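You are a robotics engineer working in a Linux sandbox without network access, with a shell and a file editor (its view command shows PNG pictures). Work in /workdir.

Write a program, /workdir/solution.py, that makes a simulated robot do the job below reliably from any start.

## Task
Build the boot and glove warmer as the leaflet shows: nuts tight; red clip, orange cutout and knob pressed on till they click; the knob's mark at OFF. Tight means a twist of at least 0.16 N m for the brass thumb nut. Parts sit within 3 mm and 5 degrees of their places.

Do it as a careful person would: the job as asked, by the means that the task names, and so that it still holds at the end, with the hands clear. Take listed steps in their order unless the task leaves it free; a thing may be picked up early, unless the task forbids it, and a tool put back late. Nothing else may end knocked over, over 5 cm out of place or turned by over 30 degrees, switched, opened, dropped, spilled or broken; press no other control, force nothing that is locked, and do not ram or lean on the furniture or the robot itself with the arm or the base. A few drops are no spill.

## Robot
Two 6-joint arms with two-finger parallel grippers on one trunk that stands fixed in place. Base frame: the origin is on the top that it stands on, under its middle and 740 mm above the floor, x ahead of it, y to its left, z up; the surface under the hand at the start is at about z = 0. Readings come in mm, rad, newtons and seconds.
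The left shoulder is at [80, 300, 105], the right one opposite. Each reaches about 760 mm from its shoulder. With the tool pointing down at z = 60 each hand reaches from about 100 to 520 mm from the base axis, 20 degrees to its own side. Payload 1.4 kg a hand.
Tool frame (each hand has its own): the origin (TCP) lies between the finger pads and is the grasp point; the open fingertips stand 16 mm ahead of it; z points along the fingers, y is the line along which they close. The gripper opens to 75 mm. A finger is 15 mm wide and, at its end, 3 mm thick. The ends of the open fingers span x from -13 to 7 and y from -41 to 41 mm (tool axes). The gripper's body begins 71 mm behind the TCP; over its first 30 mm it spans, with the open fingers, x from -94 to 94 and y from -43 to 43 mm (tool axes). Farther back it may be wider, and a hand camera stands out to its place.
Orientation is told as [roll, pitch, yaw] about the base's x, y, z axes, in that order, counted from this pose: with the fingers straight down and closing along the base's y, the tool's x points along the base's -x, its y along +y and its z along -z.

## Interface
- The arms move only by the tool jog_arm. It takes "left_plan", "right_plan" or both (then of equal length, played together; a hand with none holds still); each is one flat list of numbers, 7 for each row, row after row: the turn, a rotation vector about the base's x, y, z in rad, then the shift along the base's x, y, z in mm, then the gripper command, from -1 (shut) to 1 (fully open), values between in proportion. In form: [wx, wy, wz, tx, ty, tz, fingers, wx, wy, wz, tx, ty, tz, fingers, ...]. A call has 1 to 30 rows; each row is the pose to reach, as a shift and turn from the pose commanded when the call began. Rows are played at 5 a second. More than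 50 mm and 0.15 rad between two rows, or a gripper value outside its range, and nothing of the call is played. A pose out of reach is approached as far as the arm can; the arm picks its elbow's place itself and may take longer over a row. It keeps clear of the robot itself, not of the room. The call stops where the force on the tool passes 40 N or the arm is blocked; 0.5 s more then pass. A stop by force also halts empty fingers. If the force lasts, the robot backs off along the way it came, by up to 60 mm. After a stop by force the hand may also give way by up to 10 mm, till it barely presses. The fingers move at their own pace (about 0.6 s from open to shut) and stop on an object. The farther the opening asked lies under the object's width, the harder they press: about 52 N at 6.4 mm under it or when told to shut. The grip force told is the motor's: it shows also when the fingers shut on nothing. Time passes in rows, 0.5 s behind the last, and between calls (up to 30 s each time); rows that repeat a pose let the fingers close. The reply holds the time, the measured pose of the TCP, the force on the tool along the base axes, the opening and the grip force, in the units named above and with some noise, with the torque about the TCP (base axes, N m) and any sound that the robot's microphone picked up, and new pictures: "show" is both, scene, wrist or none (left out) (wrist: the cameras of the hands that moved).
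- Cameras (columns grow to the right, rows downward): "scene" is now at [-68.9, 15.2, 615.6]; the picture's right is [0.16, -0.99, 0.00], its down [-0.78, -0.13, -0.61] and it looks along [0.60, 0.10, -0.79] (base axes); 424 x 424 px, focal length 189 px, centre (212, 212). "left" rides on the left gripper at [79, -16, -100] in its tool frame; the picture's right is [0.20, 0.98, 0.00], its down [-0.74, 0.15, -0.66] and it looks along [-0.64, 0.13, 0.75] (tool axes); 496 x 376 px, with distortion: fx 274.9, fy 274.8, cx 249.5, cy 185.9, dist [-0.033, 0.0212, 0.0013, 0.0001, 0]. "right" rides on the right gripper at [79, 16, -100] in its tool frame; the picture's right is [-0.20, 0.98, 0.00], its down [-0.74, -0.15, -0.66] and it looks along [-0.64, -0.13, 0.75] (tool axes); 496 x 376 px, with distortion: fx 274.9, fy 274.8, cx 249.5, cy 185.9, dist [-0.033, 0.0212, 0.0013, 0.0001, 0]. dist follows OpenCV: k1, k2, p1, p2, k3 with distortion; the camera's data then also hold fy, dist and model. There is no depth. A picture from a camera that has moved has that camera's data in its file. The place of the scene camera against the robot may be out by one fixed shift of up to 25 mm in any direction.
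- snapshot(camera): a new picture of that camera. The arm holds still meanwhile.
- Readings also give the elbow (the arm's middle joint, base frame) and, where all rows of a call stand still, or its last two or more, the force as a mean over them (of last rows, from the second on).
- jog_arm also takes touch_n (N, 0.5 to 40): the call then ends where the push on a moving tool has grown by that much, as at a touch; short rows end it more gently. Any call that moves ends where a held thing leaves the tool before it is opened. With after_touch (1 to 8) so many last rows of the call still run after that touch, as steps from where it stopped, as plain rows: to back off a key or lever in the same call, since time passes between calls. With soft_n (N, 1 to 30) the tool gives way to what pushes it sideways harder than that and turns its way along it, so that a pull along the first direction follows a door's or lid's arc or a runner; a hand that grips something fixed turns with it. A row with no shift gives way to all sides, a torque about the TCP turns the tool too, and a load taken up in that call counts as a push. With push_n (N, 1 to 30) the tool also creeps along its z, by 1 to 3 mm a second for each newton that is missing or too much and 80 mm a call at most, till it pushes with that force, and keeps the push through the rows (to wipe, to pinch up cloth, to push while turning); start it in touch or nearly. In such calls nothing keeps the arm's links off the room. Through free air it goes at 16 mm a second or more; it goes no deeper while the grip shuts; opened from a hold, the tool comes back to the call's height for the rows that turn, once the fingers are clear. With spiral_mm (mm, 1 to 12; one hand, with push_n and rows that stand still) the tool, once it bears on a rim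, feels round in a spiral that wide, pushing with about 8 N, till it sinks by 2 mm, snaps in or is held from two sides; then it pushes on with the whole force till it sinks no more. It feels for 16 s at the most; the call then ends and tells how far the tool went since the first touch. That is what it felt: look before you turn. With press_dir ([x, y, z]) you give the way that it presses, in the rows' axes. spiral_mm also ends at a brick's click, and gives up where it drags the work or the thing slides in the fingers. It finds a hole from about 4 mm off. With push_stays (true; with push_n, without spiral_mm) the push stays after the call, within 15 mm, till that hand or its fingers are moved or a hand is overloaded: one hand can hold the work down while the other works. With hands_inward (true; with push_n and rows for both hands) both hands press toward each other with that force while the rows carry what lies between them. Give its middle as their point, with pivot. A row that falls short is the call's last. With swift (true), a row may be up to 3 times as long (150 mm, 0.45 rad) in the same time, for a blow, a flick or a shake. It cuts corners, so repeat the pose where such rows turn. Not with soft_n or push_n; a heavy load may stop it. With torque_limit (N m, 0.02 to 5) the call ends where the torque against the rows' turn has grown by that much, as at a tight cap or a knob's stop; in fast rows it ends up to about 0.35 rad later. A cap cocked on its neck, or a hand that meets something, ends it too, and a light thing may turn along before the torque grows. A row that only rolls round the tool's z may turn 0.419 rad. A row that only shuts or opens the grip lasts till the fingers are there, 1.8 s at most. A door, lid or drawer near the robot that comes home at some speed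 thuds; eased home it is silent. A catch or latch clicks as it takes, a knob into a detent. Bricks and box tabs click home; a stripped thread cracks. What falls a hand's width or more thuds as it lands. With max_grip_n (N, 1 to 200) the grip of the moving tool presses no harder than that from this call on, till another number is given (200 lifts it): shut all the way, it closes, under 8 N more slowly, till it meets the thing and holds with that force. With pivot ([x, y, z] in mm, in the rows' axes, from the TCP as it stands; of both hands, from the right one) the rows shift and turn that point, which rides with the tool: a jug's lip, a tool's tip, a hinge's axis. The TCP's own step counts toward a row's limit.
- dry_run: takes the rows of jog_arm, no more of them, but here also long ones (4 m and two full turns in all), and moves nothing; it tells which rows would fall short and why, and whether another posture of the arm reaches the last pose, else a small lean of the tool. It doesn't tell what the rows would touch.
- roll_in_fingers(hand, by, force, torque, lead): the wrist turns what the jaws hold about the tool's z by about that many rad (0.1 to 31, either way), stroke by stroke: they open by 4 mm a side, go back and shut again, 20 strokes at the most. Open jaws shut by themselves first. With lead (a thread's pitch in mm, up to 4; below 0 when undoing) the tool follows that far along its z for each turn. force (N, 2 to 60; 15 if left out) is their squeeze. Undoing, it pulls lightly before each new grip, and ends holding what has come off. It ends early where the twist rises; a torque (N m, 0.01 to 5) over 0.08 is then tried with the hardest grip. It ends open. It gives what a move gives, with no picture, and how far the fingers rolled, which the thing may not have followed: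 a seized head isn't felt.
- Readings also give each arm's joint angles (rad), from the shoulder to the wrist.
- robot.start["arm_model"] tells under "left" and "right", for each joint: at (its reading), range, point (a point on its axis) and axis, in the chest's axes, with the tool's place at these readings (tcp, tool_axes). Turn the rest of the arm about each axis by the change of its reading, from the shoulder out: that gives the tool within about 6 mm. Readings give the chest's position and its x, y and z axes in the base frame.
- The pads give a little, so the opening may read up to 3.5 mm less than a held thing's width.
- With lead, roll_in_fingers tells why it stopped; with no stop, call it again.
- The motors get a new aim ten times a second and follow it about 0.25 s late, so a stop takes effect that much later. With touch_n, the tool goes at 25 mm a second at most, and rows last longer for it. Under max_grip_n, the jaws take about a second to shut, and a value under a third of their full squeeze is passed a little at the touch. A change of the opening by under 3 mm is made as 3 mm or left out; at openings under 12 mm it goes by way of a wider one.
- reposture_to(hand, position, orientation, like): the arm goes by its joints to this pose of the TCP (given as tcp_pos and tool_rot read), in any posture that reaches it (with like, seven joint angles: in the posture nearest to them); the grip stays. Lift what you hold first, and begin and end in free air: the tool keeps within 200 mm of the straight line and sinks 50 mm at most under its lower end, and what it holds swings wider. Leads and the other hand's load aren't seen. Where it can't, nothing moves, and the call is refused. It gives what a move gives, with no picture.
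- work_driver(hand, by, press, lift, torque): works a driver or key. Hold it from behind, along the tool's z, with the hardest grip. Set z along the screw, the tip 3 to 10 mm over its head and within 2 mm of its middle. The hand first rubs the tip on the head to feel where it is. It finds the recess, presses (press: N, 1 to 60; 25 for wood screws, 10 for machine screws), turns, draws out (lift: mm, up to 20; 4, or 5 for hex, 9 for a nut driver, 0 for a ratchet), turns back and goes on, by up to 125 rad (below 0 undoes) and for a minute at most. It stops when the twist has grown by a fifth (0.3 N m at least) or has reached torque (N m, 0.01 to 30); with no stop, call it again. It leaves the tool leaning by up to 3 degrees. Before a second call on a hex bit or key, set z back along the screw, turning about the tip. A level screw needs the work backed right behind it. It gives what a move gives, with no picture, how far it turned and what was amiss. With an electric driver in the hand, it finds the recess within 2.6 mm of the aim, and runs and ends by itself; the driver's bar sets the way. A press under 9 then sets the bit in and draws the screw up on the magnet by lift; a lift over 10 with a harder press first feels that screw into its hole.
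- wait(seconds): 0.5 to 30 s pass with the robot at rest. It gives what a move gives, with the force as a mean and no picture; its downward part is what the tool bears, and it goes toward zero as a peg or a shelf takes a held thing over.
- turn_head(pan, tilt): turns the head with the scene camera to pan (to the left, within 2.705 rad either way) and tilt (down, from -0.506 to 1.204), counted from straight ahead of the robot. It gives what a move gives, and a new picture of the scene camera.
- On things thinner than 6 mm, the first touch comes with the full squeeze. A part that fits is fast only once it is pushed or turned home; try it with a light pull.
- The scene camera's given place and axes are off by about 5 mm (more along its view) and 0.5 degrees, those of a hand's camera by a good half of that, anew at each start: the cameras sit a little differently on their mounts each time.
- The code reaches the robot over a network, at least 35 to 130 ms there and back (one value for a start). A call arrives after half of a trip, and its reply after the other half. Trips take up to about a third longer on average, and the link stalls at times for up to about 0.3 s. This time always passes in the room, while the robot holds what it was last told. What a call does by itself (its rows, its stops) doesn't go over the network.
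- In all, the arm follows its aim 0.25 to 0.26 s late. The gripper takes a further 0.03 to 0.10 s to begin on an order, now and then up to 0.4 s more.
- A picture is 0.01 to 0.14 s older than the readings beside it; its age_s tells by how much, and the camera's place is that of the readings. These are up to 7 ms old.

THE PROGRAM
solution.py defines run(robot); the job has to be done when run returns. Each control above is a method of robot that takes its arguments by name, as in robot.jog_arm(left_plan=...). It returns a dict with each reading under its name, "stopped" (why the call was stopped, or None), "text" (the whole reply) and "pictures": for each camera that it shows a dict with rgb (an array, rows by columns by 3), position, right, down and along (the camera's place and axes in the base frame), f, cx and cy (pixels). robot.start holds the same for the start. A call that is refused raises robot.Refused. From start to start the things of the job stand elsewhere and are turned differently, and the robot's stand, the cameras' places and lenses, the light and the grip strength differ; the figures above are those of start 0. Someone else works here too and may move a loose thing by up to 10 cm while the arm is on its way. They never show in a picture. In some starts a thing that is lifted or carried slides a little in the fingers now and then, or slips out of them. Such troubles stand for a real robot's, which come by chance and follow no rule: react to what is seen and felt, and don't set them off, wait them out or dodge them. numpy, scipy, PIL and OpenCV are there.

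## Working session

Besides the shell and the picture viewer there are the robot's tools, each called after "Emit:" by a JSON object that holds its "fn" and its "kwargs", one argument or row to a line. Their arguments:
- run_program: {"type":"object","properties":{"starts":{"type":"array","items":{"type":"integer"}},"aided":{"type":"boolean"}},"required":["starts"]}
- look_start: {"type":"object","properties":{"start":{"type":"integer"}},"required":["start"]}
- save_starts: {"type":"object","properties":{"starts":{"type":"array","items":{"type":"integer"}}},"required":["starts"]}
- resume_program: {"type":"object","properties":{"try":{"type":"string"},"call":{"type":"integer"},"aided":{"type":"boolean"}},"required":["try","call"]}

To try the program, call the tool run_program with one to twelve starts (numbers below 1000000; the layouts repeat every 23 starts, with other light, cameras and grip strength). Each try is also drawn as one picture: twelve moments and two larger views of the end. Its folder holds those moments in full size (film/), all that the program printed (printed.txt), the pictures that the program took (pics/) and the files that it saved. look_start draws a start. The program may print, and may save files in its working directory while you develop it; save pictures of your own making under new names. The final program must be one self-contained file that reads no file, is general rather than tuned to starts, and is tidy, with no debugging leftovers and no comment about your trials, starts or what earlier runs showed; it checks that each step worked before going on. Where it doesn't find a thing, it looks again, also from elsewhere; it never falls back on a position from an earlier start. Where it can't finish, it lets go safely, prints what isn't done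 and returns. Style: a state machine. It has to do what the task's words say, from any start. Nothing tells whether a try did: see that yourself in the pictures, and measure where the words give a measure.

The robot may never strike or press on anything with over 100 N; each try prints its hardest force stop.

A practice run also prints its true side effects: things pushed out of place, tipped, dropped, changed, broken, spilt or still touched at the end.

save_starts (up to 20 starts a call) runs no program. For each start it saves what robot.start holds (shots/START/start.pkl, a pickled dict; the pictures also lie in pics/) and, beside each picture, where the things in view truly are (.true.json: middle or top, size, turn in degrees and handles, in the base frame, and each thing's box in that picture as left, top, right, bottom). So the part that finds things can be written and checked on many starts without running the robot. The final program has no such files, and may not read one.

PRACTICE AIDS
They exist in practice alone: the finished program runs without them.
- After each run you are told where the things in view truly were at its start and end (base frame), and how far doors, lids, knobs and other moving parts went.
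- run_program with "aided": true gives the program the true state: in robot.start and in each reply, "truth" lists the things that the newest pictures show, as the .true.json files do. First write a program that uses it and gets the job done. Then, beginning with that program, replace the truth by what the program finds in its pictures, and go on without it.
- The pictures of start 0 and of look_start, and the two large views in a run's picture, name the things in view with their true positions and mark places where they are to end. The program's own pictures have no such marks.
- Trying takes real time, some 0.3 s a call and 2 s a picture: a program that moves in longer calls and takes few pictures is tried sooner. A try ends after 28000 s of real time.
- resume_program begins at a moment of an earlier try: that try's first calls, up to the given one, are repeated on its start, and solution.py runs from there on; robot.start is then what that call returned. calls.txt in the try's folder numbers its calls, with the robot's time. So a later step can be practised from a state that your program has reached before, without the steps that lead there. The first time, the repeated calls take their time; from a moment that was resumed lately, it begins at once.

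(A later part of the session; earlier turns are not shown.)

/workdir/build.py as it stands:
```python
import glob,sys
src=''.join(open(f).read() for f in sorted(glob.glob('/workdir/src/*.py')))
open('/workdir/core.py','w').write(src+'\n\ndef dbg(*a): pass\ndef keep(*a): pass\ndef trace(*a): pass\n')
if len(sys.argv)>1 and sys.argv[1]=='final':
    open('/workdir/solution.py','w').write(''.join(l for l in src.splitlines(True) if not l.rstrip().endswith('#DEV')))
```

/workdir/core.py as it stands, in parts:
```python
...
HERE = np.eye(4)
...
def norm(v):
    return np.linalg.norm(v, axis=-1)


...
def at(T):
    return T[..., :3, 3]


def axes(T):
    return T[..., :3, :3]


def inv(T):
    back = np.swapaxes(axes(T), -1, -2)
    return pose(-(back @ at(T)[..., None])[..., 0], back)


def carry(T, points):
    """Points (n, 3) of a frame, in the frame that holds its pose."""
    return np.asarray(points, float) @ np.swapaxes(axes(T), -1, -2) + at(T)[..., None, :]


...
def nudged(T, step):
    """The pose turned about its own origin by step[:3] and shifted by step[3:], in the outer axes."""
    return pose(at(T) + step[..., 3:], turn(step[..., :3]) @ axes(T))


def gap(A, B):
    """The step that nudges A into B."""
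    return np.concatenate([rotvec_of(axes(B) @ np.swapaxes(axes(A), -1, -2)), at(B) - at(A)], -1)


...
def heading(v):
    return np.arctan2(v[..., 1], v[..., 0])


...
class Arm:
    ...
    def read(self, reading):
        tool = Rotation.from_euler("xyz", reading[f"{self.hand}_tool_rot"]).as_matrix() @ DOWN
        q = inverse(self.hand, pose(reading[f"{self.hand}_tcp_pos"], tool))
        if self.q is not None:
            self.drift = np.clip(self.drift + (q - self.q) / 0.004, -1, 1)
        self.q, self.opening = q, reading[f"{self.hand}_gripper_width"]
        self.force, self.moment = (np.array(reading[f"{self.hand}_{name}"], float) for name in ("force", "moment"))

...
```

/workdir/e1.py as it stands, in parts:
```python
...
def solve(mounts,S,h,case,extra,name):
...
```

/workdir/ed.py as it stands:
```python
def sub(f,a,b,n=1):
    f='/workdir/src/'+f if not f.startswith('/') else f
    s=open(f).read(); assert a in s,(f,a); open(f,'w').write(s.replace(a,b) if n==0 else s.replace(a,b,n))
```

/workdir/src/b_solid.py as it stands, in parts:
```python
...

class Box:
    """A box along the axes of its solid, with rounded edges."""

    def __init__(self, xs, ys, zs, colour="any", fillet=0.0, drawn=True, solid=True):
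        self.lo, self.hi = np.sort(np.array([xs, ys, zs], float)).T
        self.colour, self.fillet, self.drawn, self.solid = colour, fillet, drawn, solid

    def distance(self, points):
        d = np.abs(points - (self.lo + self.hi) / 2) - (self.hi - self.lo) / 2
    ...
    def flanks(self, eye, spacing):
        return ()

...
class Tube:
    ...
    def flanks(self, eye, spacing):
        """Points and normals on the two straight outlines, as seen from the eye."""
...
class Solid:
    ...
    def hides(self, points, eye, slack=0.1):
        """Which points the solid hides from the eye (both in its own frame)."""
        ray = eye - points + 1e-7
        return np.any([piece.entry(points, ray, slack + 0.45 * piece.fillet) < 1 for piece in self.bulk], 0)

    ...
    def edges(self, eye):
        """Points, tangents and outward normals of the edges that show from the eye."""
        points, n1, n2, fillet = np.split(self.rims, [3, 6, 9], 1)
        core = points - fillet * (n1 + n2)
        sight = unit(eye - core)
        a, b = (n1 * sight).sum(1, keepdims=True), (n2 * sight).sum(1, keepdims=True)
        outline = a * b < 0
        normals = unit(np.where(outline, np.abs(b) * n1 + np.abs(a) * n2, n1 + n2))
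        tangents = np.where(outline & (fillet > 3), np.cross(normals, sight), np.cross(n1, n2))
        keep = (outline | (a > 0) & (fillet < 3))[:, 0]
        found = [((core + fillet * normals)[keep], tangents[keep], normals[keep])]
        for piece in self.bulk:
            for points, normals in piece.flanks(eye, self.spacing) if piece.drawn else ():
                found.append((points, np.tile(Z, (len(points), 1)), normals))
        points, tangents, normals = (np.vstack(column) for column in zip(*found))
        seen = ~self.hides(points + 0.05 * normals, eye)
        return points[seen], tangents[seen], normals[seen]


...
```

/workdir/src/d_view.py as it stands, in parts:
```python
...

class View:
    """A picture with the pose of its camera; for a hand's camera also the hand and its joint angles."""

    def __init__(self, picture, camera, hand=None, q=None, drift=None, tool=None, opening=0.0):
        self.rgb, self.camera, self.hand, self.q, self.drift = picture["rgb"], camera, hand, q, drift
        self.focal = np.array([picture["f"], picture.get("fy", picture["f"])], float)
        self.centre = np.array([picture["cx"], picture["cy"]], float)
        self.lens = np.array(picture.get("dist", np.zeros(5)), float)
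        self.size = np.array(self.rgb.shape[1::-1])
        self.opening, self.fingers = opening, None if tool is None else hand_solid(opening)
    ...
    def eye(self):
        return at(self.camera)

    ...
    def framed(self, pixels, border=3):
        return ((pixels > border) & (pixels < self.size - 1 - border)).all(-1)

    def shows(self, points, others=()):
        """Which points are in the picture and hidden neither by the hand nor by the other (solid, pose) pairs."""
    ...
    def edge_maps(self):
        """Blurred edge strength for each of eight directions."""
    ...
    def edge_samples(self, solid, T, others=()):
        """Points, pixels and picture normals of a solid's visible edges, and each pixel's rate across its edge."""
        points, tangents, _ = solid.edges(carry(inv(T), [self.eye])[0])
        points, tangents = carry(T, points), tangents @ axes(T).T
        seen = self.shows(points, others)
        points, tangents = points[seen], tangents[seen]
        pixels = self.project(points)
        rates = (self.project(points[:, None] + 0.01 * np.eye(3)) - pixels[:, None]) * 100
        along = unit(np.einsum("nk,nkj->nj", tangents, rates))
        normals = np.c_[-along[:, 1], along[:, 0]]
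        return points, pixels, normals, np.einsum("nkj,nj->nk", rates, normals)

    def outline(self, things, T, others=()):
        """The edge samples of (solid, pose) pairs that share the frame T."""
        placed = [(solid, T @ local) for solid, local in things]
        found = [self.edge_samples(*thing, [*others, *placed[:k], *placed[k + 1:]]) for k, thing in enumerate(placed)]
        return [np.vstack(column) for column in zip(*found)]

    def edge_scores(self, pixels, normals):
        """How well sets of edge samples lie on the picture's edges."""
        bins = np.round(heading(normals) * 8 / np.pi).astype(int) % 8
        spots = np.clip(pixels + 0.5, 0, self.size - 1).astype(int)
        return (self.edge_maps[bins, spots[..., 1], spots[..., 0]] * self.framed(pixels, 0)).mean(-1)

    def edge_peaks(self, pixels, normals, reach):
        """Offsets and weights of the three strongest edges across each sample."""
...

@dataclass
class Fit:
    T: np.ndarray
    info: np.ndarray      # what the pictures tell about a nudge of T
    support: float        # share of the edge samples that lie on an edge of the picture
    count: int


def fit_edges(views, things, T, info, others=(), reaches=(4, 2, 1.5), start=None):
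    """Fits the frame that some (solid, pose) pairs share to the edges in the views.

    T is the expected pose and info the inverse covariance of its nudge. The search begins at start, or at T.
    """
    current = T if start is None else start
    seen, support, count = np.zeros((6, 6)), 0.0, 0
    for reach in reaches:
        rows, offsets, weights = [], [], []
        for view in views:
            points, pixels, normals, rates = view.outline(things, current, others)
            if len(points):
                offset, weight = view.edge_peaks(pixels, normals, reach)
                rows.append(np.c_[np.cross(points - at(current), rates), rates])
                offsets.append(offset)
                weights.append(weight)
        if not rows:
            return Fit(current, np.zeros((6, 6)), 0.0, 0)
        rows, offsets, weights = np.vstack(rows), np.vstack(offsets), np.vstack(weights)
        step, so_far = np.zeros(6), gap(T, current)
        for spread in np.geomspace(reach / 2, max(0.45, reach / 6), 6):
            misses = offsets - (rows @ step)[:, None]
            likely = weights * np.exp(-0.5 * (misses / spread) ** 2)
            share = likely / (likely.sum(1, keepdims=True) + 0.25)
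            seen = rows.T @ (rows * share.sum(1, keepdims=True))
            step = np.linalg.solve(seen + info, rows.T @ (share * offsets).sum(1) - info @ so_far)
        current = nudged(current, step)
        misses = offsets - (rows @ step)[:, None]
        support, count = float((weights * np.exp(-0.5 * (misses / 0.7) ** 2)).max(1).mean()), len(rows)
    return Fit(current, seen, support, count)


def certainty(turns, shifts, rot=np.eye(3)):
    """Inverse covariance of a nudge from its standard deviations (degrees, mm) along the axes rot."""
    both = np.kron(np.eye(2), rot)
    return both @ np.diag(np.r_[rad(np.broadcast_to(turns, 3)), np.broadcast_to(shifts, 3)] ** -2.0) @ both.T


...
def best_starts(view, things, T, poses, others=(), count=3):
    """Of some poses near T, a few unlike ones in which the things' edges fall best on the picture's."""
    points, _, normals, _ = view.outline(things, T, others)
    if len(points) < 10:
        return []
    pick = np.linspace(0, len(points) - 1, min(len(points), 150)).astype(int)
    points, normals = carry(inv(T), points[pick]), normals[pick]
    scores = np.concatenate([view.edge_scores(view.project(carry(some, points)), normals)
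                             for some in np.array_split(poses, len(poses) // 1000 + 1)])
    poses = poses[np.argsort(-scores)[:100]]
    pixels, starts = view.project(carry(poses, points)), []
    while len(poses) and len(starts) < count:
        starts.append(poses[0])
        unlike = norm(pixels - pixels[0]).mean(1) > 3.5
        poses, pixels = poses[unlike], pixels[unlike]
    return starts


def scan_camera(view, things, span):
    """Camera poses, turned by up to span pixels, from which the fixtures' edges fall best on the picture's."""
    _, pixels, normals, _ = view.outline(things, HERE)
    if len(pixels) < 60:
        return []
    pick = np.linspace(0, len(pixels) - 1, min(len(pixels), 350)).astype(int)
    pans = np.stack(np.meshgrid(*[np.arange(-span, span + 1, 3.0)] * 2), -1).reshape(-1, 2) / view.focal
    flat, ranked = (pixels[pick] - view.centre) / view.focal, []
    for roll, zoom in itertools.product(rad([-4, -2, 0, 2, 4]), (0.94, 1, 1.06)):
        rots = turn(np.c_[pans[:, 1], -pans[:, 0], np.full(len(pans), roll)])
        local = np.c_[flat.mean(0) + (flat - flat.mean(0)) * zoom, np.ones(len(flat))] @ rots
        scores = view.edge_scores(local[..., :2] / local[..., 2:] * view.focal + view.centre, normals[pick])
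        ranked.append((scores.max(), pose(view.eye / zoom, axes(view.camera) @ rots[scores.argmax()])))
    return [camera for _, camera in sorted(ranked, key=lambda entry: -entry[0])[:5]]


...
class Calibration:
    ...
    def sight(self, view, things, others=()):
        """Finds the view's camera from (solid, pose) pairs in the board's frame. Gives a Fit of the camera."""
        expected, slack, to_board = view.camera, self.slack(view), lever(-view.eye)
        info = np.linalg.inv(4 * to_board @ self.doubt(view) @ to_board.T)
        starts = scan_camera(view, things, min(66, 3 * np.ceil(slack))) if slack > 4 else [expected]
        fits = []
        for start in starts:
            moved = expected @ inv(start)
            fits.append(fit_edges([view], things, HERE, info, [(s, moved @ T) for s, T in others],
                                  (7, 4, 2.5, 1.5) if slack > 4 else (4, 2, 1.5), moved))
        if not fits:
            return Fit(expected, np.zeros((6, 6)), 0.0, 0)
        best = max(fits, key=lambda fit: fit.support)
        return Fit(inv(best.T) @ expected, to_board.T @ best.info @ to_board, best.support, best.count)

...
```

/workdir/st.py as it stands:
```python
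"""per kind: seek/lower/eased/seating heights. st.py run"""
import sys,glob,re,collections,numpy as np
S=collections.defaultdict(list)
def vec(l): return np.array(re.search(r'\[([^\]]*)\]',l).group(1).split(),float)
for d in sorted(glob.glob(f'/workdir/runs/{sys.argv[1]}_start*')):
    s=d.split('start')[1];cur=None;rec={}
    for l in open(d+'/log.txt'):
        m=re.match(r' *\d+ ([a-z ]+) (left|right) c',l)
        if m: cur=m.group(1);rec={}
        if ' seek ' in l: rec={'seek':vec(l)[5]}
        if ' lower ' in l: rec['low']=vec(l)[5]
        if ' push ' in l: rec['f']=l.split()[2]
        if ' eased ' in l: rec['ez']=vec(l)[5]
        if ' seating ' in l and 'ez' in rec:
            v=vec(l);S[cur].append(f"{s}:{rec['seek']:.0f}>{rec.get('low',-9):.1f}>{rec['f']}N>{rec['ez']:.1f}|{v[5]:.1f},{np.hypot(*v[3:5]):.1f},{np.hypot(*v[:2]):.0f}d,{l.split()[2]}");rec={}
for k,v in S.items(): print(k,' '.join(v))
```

```bash
cd /workdir && cp -r src src015 && python3 - <<'E'
from ed import sub
sub('b_solid.py','''        """Points, tangents and outward normals of the edges that show from the eye."""''','''        """Points and tangents of the edges that show from the eye, and how far a bevel blurs each."""''')
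sub('b_solid.py','''        found = [((core + fillet * normals)[keep], tangents[keep], normals[keep])]
        for piece in self.bulk:
            for points, normals in piece.flanks(eye, self.spacing) if piece.drawn else ():
                found.append((points, np.tile(Z, (len(points), 1)), normals))
        points, tangents, normals = (np.vstack(column) for column in zip(*found))
        seen = ~self.hides(points + 0.05 * normals, eye)
        return points[seen], tangents[seen], normals[seen]
''','''        found = [((core + fillet * normals)[keep], tangents[keep], normals[keep], (BLUR[0] * fillet * ~outline)[keep])]
        for piece in self.bulk:
            for points, normals in piece.flanks(eye, self.spacing) if piece.drawn else ():
                found.append((points, np.tile(Z, (len(points), 1)), normals, np.zeros((len(points), 1))))
        points, tangents, normals, blurs = (np.vstack(column) for column in zip(*found))
        seen = ~self.hides(points + 0.05 * normals, eye)
        return points[seen], tangents[seen], blurs[seen]
''')
sub('b_solid.py','class Box:','BLUR = [0.6]\n\n\nclass Box:')
sub('d_view.py','''        """Points, pixels and picture normals of a solid's visible edges, and each pixel's rate across its edge."""
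        points, tangents, _ = solid.edges(carry(inv(T), [self.eye])[0])
        points, tangents = carry(T, points), tangents @ axes(T).T
        seen = self.shows(points, others)
        points, tangents = points[seen], tangents[seen]
''','''        """Points, pixels and picture normals of a solid's visible edges, with their rates and blurs across them."""
        points, tangents, blurs = solid.edges(carry(inv(T), [self.eye])[0])
        points, tangents = carry(T, points), tangents @ axes(T).T
        seen = self.shows(points, others)
        points, tangents, blurs = points[seen], tangents[seen], blurs[seen]
''')
sub('d_view.py','''        return points, pixels, normals, np.einsum("nkj,nj->nk", rates, normals)
''','''        rates = np.einsum("nkj,nj->nk", rates, normals)
        return points, pixels, normals, rates, blurs * norm(rates)[:, None]
''')
sub('d_view.py','''        bins = np.round(heading(normals) * 8 / np.pi).astype(int) % 8
        spots = np.clip(pixels + 0.5, 0, self.size - 1).astype(int)
        return (self.edge_maps[bins, spots[..., 1], spots[..., 0]] * self.framed(pixels, 0)).mean(-1)
''','''        spots = np.clip(pixels + 0.5, 0, self.size - 1).astype(int)
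        return (self.edge_maps[direction_of(normals), spots[..., 1], spots[..., 0]] * self.framed(pixels, 0)).mean(-1)
''')
sub('d_view.py','''class View:
''','''def direction_of(normals):
    """Which of eight directions each edge has in a picture."""
    return np.round(heading(normals) * 8 / np.pi).astype(int) % 8


class View:
''')
s=open('src/d_view.py').read()
a=s.index('@dataclass\nclass Fit:');b=s.index('def certainty')
s=s[:a]+'''@dataclass
class Fit:
    T: np.ndarray
    info: np.ndarray      # what the pictures tell about a nudge of T
    support: float = 0.0  # share of the edge samples that lie on an edge of the picture
    even: float = 0.0     # the same, but long edges don't outvote short ones that run another way
    count: int = 0


def fit_edges(views, things, T, info, others=(), reaches=(4, 2, 1.5), start=None):
    """Fits the frame that some (solid, pose) pairs share to the edges in the views.

    T is the expected pose and info the inverse covariance of its nudge. The search begins at start, or at T.
    """
    current = T if start is None else start
    for reach in reaches:
        found = []
        for view in views:
            points, pixels, normals, rates, blurs = view.outline(things, current, others)
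            if len(points):
                found.append((np.c_[np.cross(points - at(current), rates), rates], blurs, direction_of(normals),
                              *view.edge_peaks(pixels, normals, reach)))
        if not found:
            return Fit(current, np.zeros((6, 6)))
        rows, blurs, directions, offsets, weights = (np.concatenate(column) for column in zip(*found))
        step, so_far = np.zeros(6), gap(T, current)
        for spread in np.geomspace(reach / 2, max(0.45, reach / 6), 6):
            misses = offsets - (rows @ step)[:, None]
            likely = weights * np.exp(-0.5 * misses ** 2 / (spread ** 2 + blurs ** 2))
            share = likely / (likely.sum(1, keepdims=True) + 0.25) / (1 + (blurs / max(spread, 0.7)) ** 2)
            seen = rows.T @ (rows * share.sum(1, keepdims=True))
            step = np.linalg.solve(seen + info, rows.T @ (share * offsets).sum(1) - info @ so_far)
        current = nudged(current, step)
    misses = offsets - (rows @ step)[:, None]
    hits = (weights * np.exp(-0.5 * misses ** 2 / (0.5 + blurs ** 2))).max(1)
    even = np.average(hits, weights=1 / (np.bincount(directions)[directions] + 8))
    return Fit(current, seen, float(hits.mean()), float(even), len(rows))


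'''+s[b:]
s=s.replace('points, _, normals, _ = view.outline(things, T, others)','points, _, normals, *_ = view.outline(things, T, others)').replace('_, pixels, normals, _ = view.outline(things, HERE)','_, pixels, normals, *_ = view.outline(things, HERE)')
s=s.replace('return Fit(expected, np.zeros((6, 6)), 0.0, 0)','return Fit(expected, np.zeros((6, 6)))').replace('best.support, best.count)','best.support, best.even, best.count)')
open('src/d_view.py','w').write(s)
E
python3 build.py; cat data.py; cat all3.sh d3.py; python3 st.py 015
```

```text
"""dev: survey datasets"""
import glob,pickle,numpy as np
import core
from core import *
np.set_printoptions(precision=2,suppress=True,linewidth=190)
NAMES={'white fan wheel':'FAN','copper heater block':'HEATER','green dust filter':'DUST_FILTER','black charcoal filter':'CHARCOAL_FILTER','black warmer deck':'DECK','long air pipe':'LONG_PIPE','short air pipe':'SHORT_PIPE','blue boot nozzle':'BLUE_NOZZLE','yellow glove nozzle':'YELLOW_NOZZLE','red fan clip':'CLIP','orange thermal cutout':'CUTOUT','brass thumb nut':'NUT','white timer knob':'KNOB'}
core.deg=deg=lambda g:np.r_[np.degrees(g[:3]),g[3:]]
def unslim(d):
    v=View(d,d['camera'],d['hand'],d['q'],d['drift'],d['tool'],d['opening']);v.support=d['support'];v.count=d['count'];return v
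def path(s): return sorted(glob.glob(f'/workdir/runs/*_start{s}/survey.pkl'))[-1]
def load(s):
    d=pickle.load(open(path(s),'rb'))
    views=[unslim(v) for v in d['views']]
    cal=Calibration(d['mounts'],np.eye(4));cal.values=d['cal']
    for v in views:
        if not(v.support>.5 and v.count>400): v.camera=cal.camera(v.hand,v.q,v.drift)
    t=d['truth']
    if 'brown parts board' in t: o=np.r_[t['brown parts board'][0]['centre'][:2],0]
    elif 'grey warmer case' in t: o=np.r_[np.add(t['grey warmer case'][0]['centre'][:2],[25,0]),0]
    else: o=np.r_[np.round((d['cal'][-2:]-[45,5])/50)*50+[45,5],0]
    truth=[(getattr(core,NAMES[n]),np.array(e['centre'])-o,e) for n,es in t.items() if n in NAMES for e in es]
    return views,cal,truth,o
def draw(view,items,scale=1):
    im=cv2.resize(view.rgb[...,::-1].copy(),None,fx=scale,fy=scale,interpolation=cv2.INTER_CUBIC)
    for solid,T in items:
        px=view.edge_samples(solid,T)[1]
        for x,y in (px+.5)*scale-.5: cv2.circle(im,(int(round(x)),int(round(y))),0 if scale<2 else 1,(0,255,0),-1)
    return im
(python3 d3.py 0 1 2 3 4 5 6 7 8 9 10 > /tmp/a.txt 2>&1 &  python3 d3.py 11 12 13 14 15 16 17 18 19 20 21 22 > /tmp/b.txt 2>&1; wait); cat /tmp/a.txt /tmp/b.txt
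import os;os.environ['OPENBLAS_NUM_THREADS']='1'
from data import *
import time,sys,io,contextlib
cv2.setNumThreads(1)
def report(s,verbose):
    V,cal,t,o=load(s)
    t0=time.time()
    things=[(CASE,HERE),(BOARD,HERE),(PEGS,HERE),(LEAFLET,find_leaflet(V)),(TRUNK,cal.base())]
    with contextlib.redirect_stdout(sys.stdout if verbose else io.StringIO()):
        F=Finder(V,things,Ground(things[:2]),np.random.default_rng(0)).parts(KIT,WITHIN_REACH)
    dt=time.time()-t0;out=[];used=set();errs=[]
    for k,c,e in t:
        c_=[(norm(k.middle_of(T)-c),i) for i,(kk,T) in enumerate(F) if kk is k]
        if not c_ or min(c_)[0]>15: out.append(f'MISS {k.name} {c}');continue
        d,i=min(c_);used.add(i);T=F[i][1];tilt=np.degrees(np.arccos(np.clip(T[2,2],-1,1)))
        dt_=abs(tilt-e['tilt']) if len(k.alike) not in(4,48) else min(abs(tilt-e['tilt']),abs(180-tilt-e['tilt']))
        dy=0
        if k is DECK or k is KNOB or (not k.round and e['tilt']<30):
            per=360 if k in(DECK,KNOB) else 180
            ax=axes(T)@X;dy=(np.degrees(heading(ax))-e['yaw']-90+per/2)%per-per/2
        errs.append(d)
        if d>2.5 or dt_>5 or abs(dy)>(20 if k is KNOB else 4): out.append(f'{k.name} d{d:.1f} tilt {tilt:.0f}/{e["tilt"]} dyaw {dy:.0f}')
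    out+=[f'EXTRA {k.name} {k.middle_of(T).round()}' for i,(k,T) in enumerate(F) if i not in used]
    print(s,f'{dt:.0f}s med {np.median(errs):.1f}','; '.join(out),flush=True)
    pickle.dump([(k.name,T) for k,T in F],open(f'/tmp/found{s}.pkl','wb'))
for s in sys.argv[1:]: report(int(s),len(sys.argv)==2)
orange cutout 0:3>0.9>12N>-0.0|0.5,0.1,0d,0.85 1:5>0.2>16N>-0.9|0.8,0.1,0d,0.84 17:5>1.5>28N>0.3|0.8,0.1,0d,0.84 2:6>0.1>20N>-0.5|-0.4,0.4,0d,0.78 3:6>0.3>16N>-0.8|-0.4,0.0,0d,0.85 4:7>1.6>28N>-0.1|0.6,0.1,1d,0.84 5:5>-0.5>16N>-1.7|-0.6,0.1,0d,0.85
fan wheel 0:27>-0.4>8N>0.0|-0.2,0.4,1d,0.65 1:28>-0.3>8N>-0.4|-0.1,0.2,1d,0.63 17:29>0.2>8N>0.3|0.0,0.2,0d,0.66 2:22>-0.4>8N>-0.3|0.3,0.3,0d,0.68 3:31>-0.1>8N>0.0|0.0,0.4,0d,0.65 4:28>0.1>8N>0.0|0.1,0.2,0d,0.66 5:30>0.4>8N>0.2|-0.2,0.4,0d,0.63
heater 0:9>-0.4>8N>-0.6|-0.5,0.4,0d,0.85 1:12>-0.1>8N>0.1|-0.3,0.4,0d,0.89 17:10>0.2>8N>-0.0|-0.2,0.2,1d,0.89 2:6>-1.8>8N>-1.0|-0.2,0.2,0d,0.87 3:6>-1.0>8N>-0.7|0.2,0.4,1d,0.87 4:11>-0.3>8N>-0.9|-0.8,0.4,0d,0.84 5:11>-0.1>8N>-0.0|-0.6,0.1,0d,0.86
red clip 1:2>0.9>24N>-1.1|-0.8,0.2,1d,0.71 17:2>-0.2>16N>-1.3|-0.6,0.1,1d,0.84 2:2>1.5>24N>-0.3|-0.3,0.1,2d,0.84 3:4>1.6>16N>0.3|-0.3,0.3,1d,0.65 4:1>-0.3>16N>-1.6|-1.1,0.2,0d,0.76 5:2>-0.5>16N>-1.8|-0.5,0.2,1d,0.79
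dust filter 1:7>-1.1>8N>0.9|-0.4,0.2,2d,0.76 17:12>0.1>8N>0.3|-0.1,0.2,0d,0.84 2:11>4.1>8N>4.7|3.5,0.4,1d,0.81 3:4>-0.4>8N>0.1|0.0,0.2,1d,0.77 4:13>0.2>8N>-0.1|-0.7,0.3,0d,0.82 5:10>-0.5>8N>-0.1|0.0,0.4,1d,0.77
charcoal filter 1:4>-1.8>8N>-0.9|-1.0,0.4,0d,0.73 17:11>-0.4>8N>-0.3|-0.9,0.1,1d,0.83 2:9>-0.8>8N>-0.7|-0.8,0.3,1d,0.7 3:13>12.2>8N>12.8|13.9,0.0,1d,0.3 4:13>-0.8>8N>-0.8|-0.8,0.4,1d,0.65 5:8>-0.9>8N>-0.4|-0.7,0.4,0d,0.8
deck 1:15>-0.6>4N>-0.4|0.9,0.7,0d,0.74 17:14>0.2>4N>0.2|1.0,0.6,0d,0.82 2:9>0.8>4N>1.2|0.4,1.3,0d,0.75 3:13>8.3>4N>9.0|5.9,0.9,2d,0.72 4:15>0.0>4N>0.4|-0.2,0.3,0d,0.73 5:14>1.0>4N>0.7|0.3,0.4,0d,0.73
knob 1:8>0.7>20N>-0.9|-0.1,0.2,2d,0.81 17:7>-0.1>16N>-1.5|-0.4,0.3,1d,0.79 2:6>-0.4>16N>-0.9|0.2,0.4,1d,0.81 3:8>-0.8>20N>-1.9|-0.4,0.5,2d,0.82 4:8>0.3>16N>-1.0|-0.8,0.3,1d,0.81 5:6>0.3>20N>-0.9|-0.8,0.4,1d,0.7
thumb nut 1:14>5.5>4N>5.9|6.3,0.6,2d,0.7 1:9>7.6>4N>8.4|7.5,0.2,1d,0.76 17:13>5.1>4N>5.5|4.2,0.4,1d,0.65 17:13>4.9>4N>5.0|4.6,0.6,3d,0.6 2:14>13.2>4N>14.4|15.0,0.3,1d,0.23 2:11>7.1>4N>8.5|7.8,0.4,1d,0.71 2:10>4.6>4N>5.8|7.2,0.2,1d,0.24 2:4>-4.5>4N>-5.0|4.7,0.8,3d,0.52 3:6>5.6>4N>7.3|7.6,0.1,1d,0.69 3:13>6.7>4N>7.4|8.5,0.4,1d,0.68 4:14>6.3>4N>6.9|6.7,0.2,0d,0.67 4:8>-0.5>4N>-1.2|0.7,0.8,3d,0.71 5:12>4.6>4N>5.1|6.0,0.9,4d,0.63 5:11>6.7>4N>7.5|7.8,0.5,1d,0.79
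short pipe 1:17>13.9>20N>-0.2|1.2,0.1,0d,0.67 1:18>15.3>20N>0.5|0.9,0.2,1d,0.69 17:18>13.1>20N>-0.1|0.3,0.0,1d,0.79 17:18>13.1>20N>0.3|1.0,0.1,1d,0.79 2:17>11.3>20N>-0.9|0.1,0.0,0d,0.8 2:16>12.5>20N>-2.2|-0.3,0.2,0d,0.79 3:18>12.3>20N>0.9|0.5,0.1,0d,0.69 3:16>14.2>20N>-0.7|0.9,0.1,1d,0.86 4:17>13.2>20N>0.3|0.3,0.1,1d,0.71 4:18>14.5>20N>0.5|1.5,0.0,0d,0.83 5:17>14.3>20N>0.3|0.5,0.0,0d,0.73 5:17>13.2>20N>-0.4|0.4,0.0,0d,0.89
long pipe 1:18>12.7>20N>-0.4|-0.5,0.1,0d,0.76 1:18>15.0>20N>0.6|0.7,0.1,1d,0.93 17:18>15.0>20N>0.2|0.1,0.0,1d,0.77 17:17>12.4>20N>0.6|0.5,0.1,0d,0.82 2:18>14.2>20N>0.1|-0.2,0.3,0d,0.77 2:18>15.3>20N>0.4|0.4,0.1,0d,0.69 3:17>15.5>20N>0.2|0.2,0.1,1d,0.76 3:17>13.9>20N>0.4|-0.1,0.3,1d,0.54 4:16>13.3>20N>-0.9|-0.6,0.2,1d,0.77 4:15>12.9>20N>0.0|1.1,0.1,1d,0.79 5:18>13.4>20N>0.1|-0.3,0.1,0d,0.77 5:18>14.9>20N>0.1|0.4,0.3,0d,0.93
yellow nozzle 1:16>3.9>20N>4.1|4.6,0.3,1d,0.65 1:16>4.0>20N>4.1|4.2,0.3,0d,0.73 17:14>3.7>20N>3.8|3.7,0.4,0d,0.77 17:13>4.2>20N>4.3|4.2,0.3,1d,0.79 2:14>4.0>20N>4.9|3.3,0.7,1d,0.84 2:14>3.9>20N>4.3|4.7,0.4,0d,0.81 3:14>3.7>20N>3.6|4.5,0.7,0d,0.69 3:10>3.4>20N>3.7|3.9,0.4,0d,0.78 4:14>3.7>20N>4.0|4.3,0.1,1d,0.7 4:16>3.5>20N>3.5|4.4,0.3,1d,0.72 5:16>3.9>20N>3.9|4.8,0.2,0d,0.66 5:16>4.4>20N>4.3|4.6,0.3,1d,0.59
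blue nozzle 1:12>5.7>20N>6.1|6.7,0.5,2d,0.75 1:14>5.9>20N>5.8|6.0,0.4,1d,0.77 17:17>9.3>20N>8.0|6.2,0.4,1d,0.86 17:18>6.0>20N>6.4|6.9,0.4,1d,0.81 2:14>4.7>20N>4.9|5.7,0.4,1d,0.82 2:12>4.3>20N>4.1|5.9,0.5,1d,0.77 3:13>5.2>20N>5.5|5.6,0.4,1d,0.9 3:8>4.5>20N>4.9|6.0,0.2,1d,0.7 4:13>4.8>20N>5.1|5.6,0.1,1d,0.78 4:13>5.4>20N>5.5|6.1,0.1,1d,0.84 5:15>5.2>20N>5.2|6.0,0.4,1d,0.74 5:13>5.3>20N>5.0|5.9,0.4,1d,0.8
```

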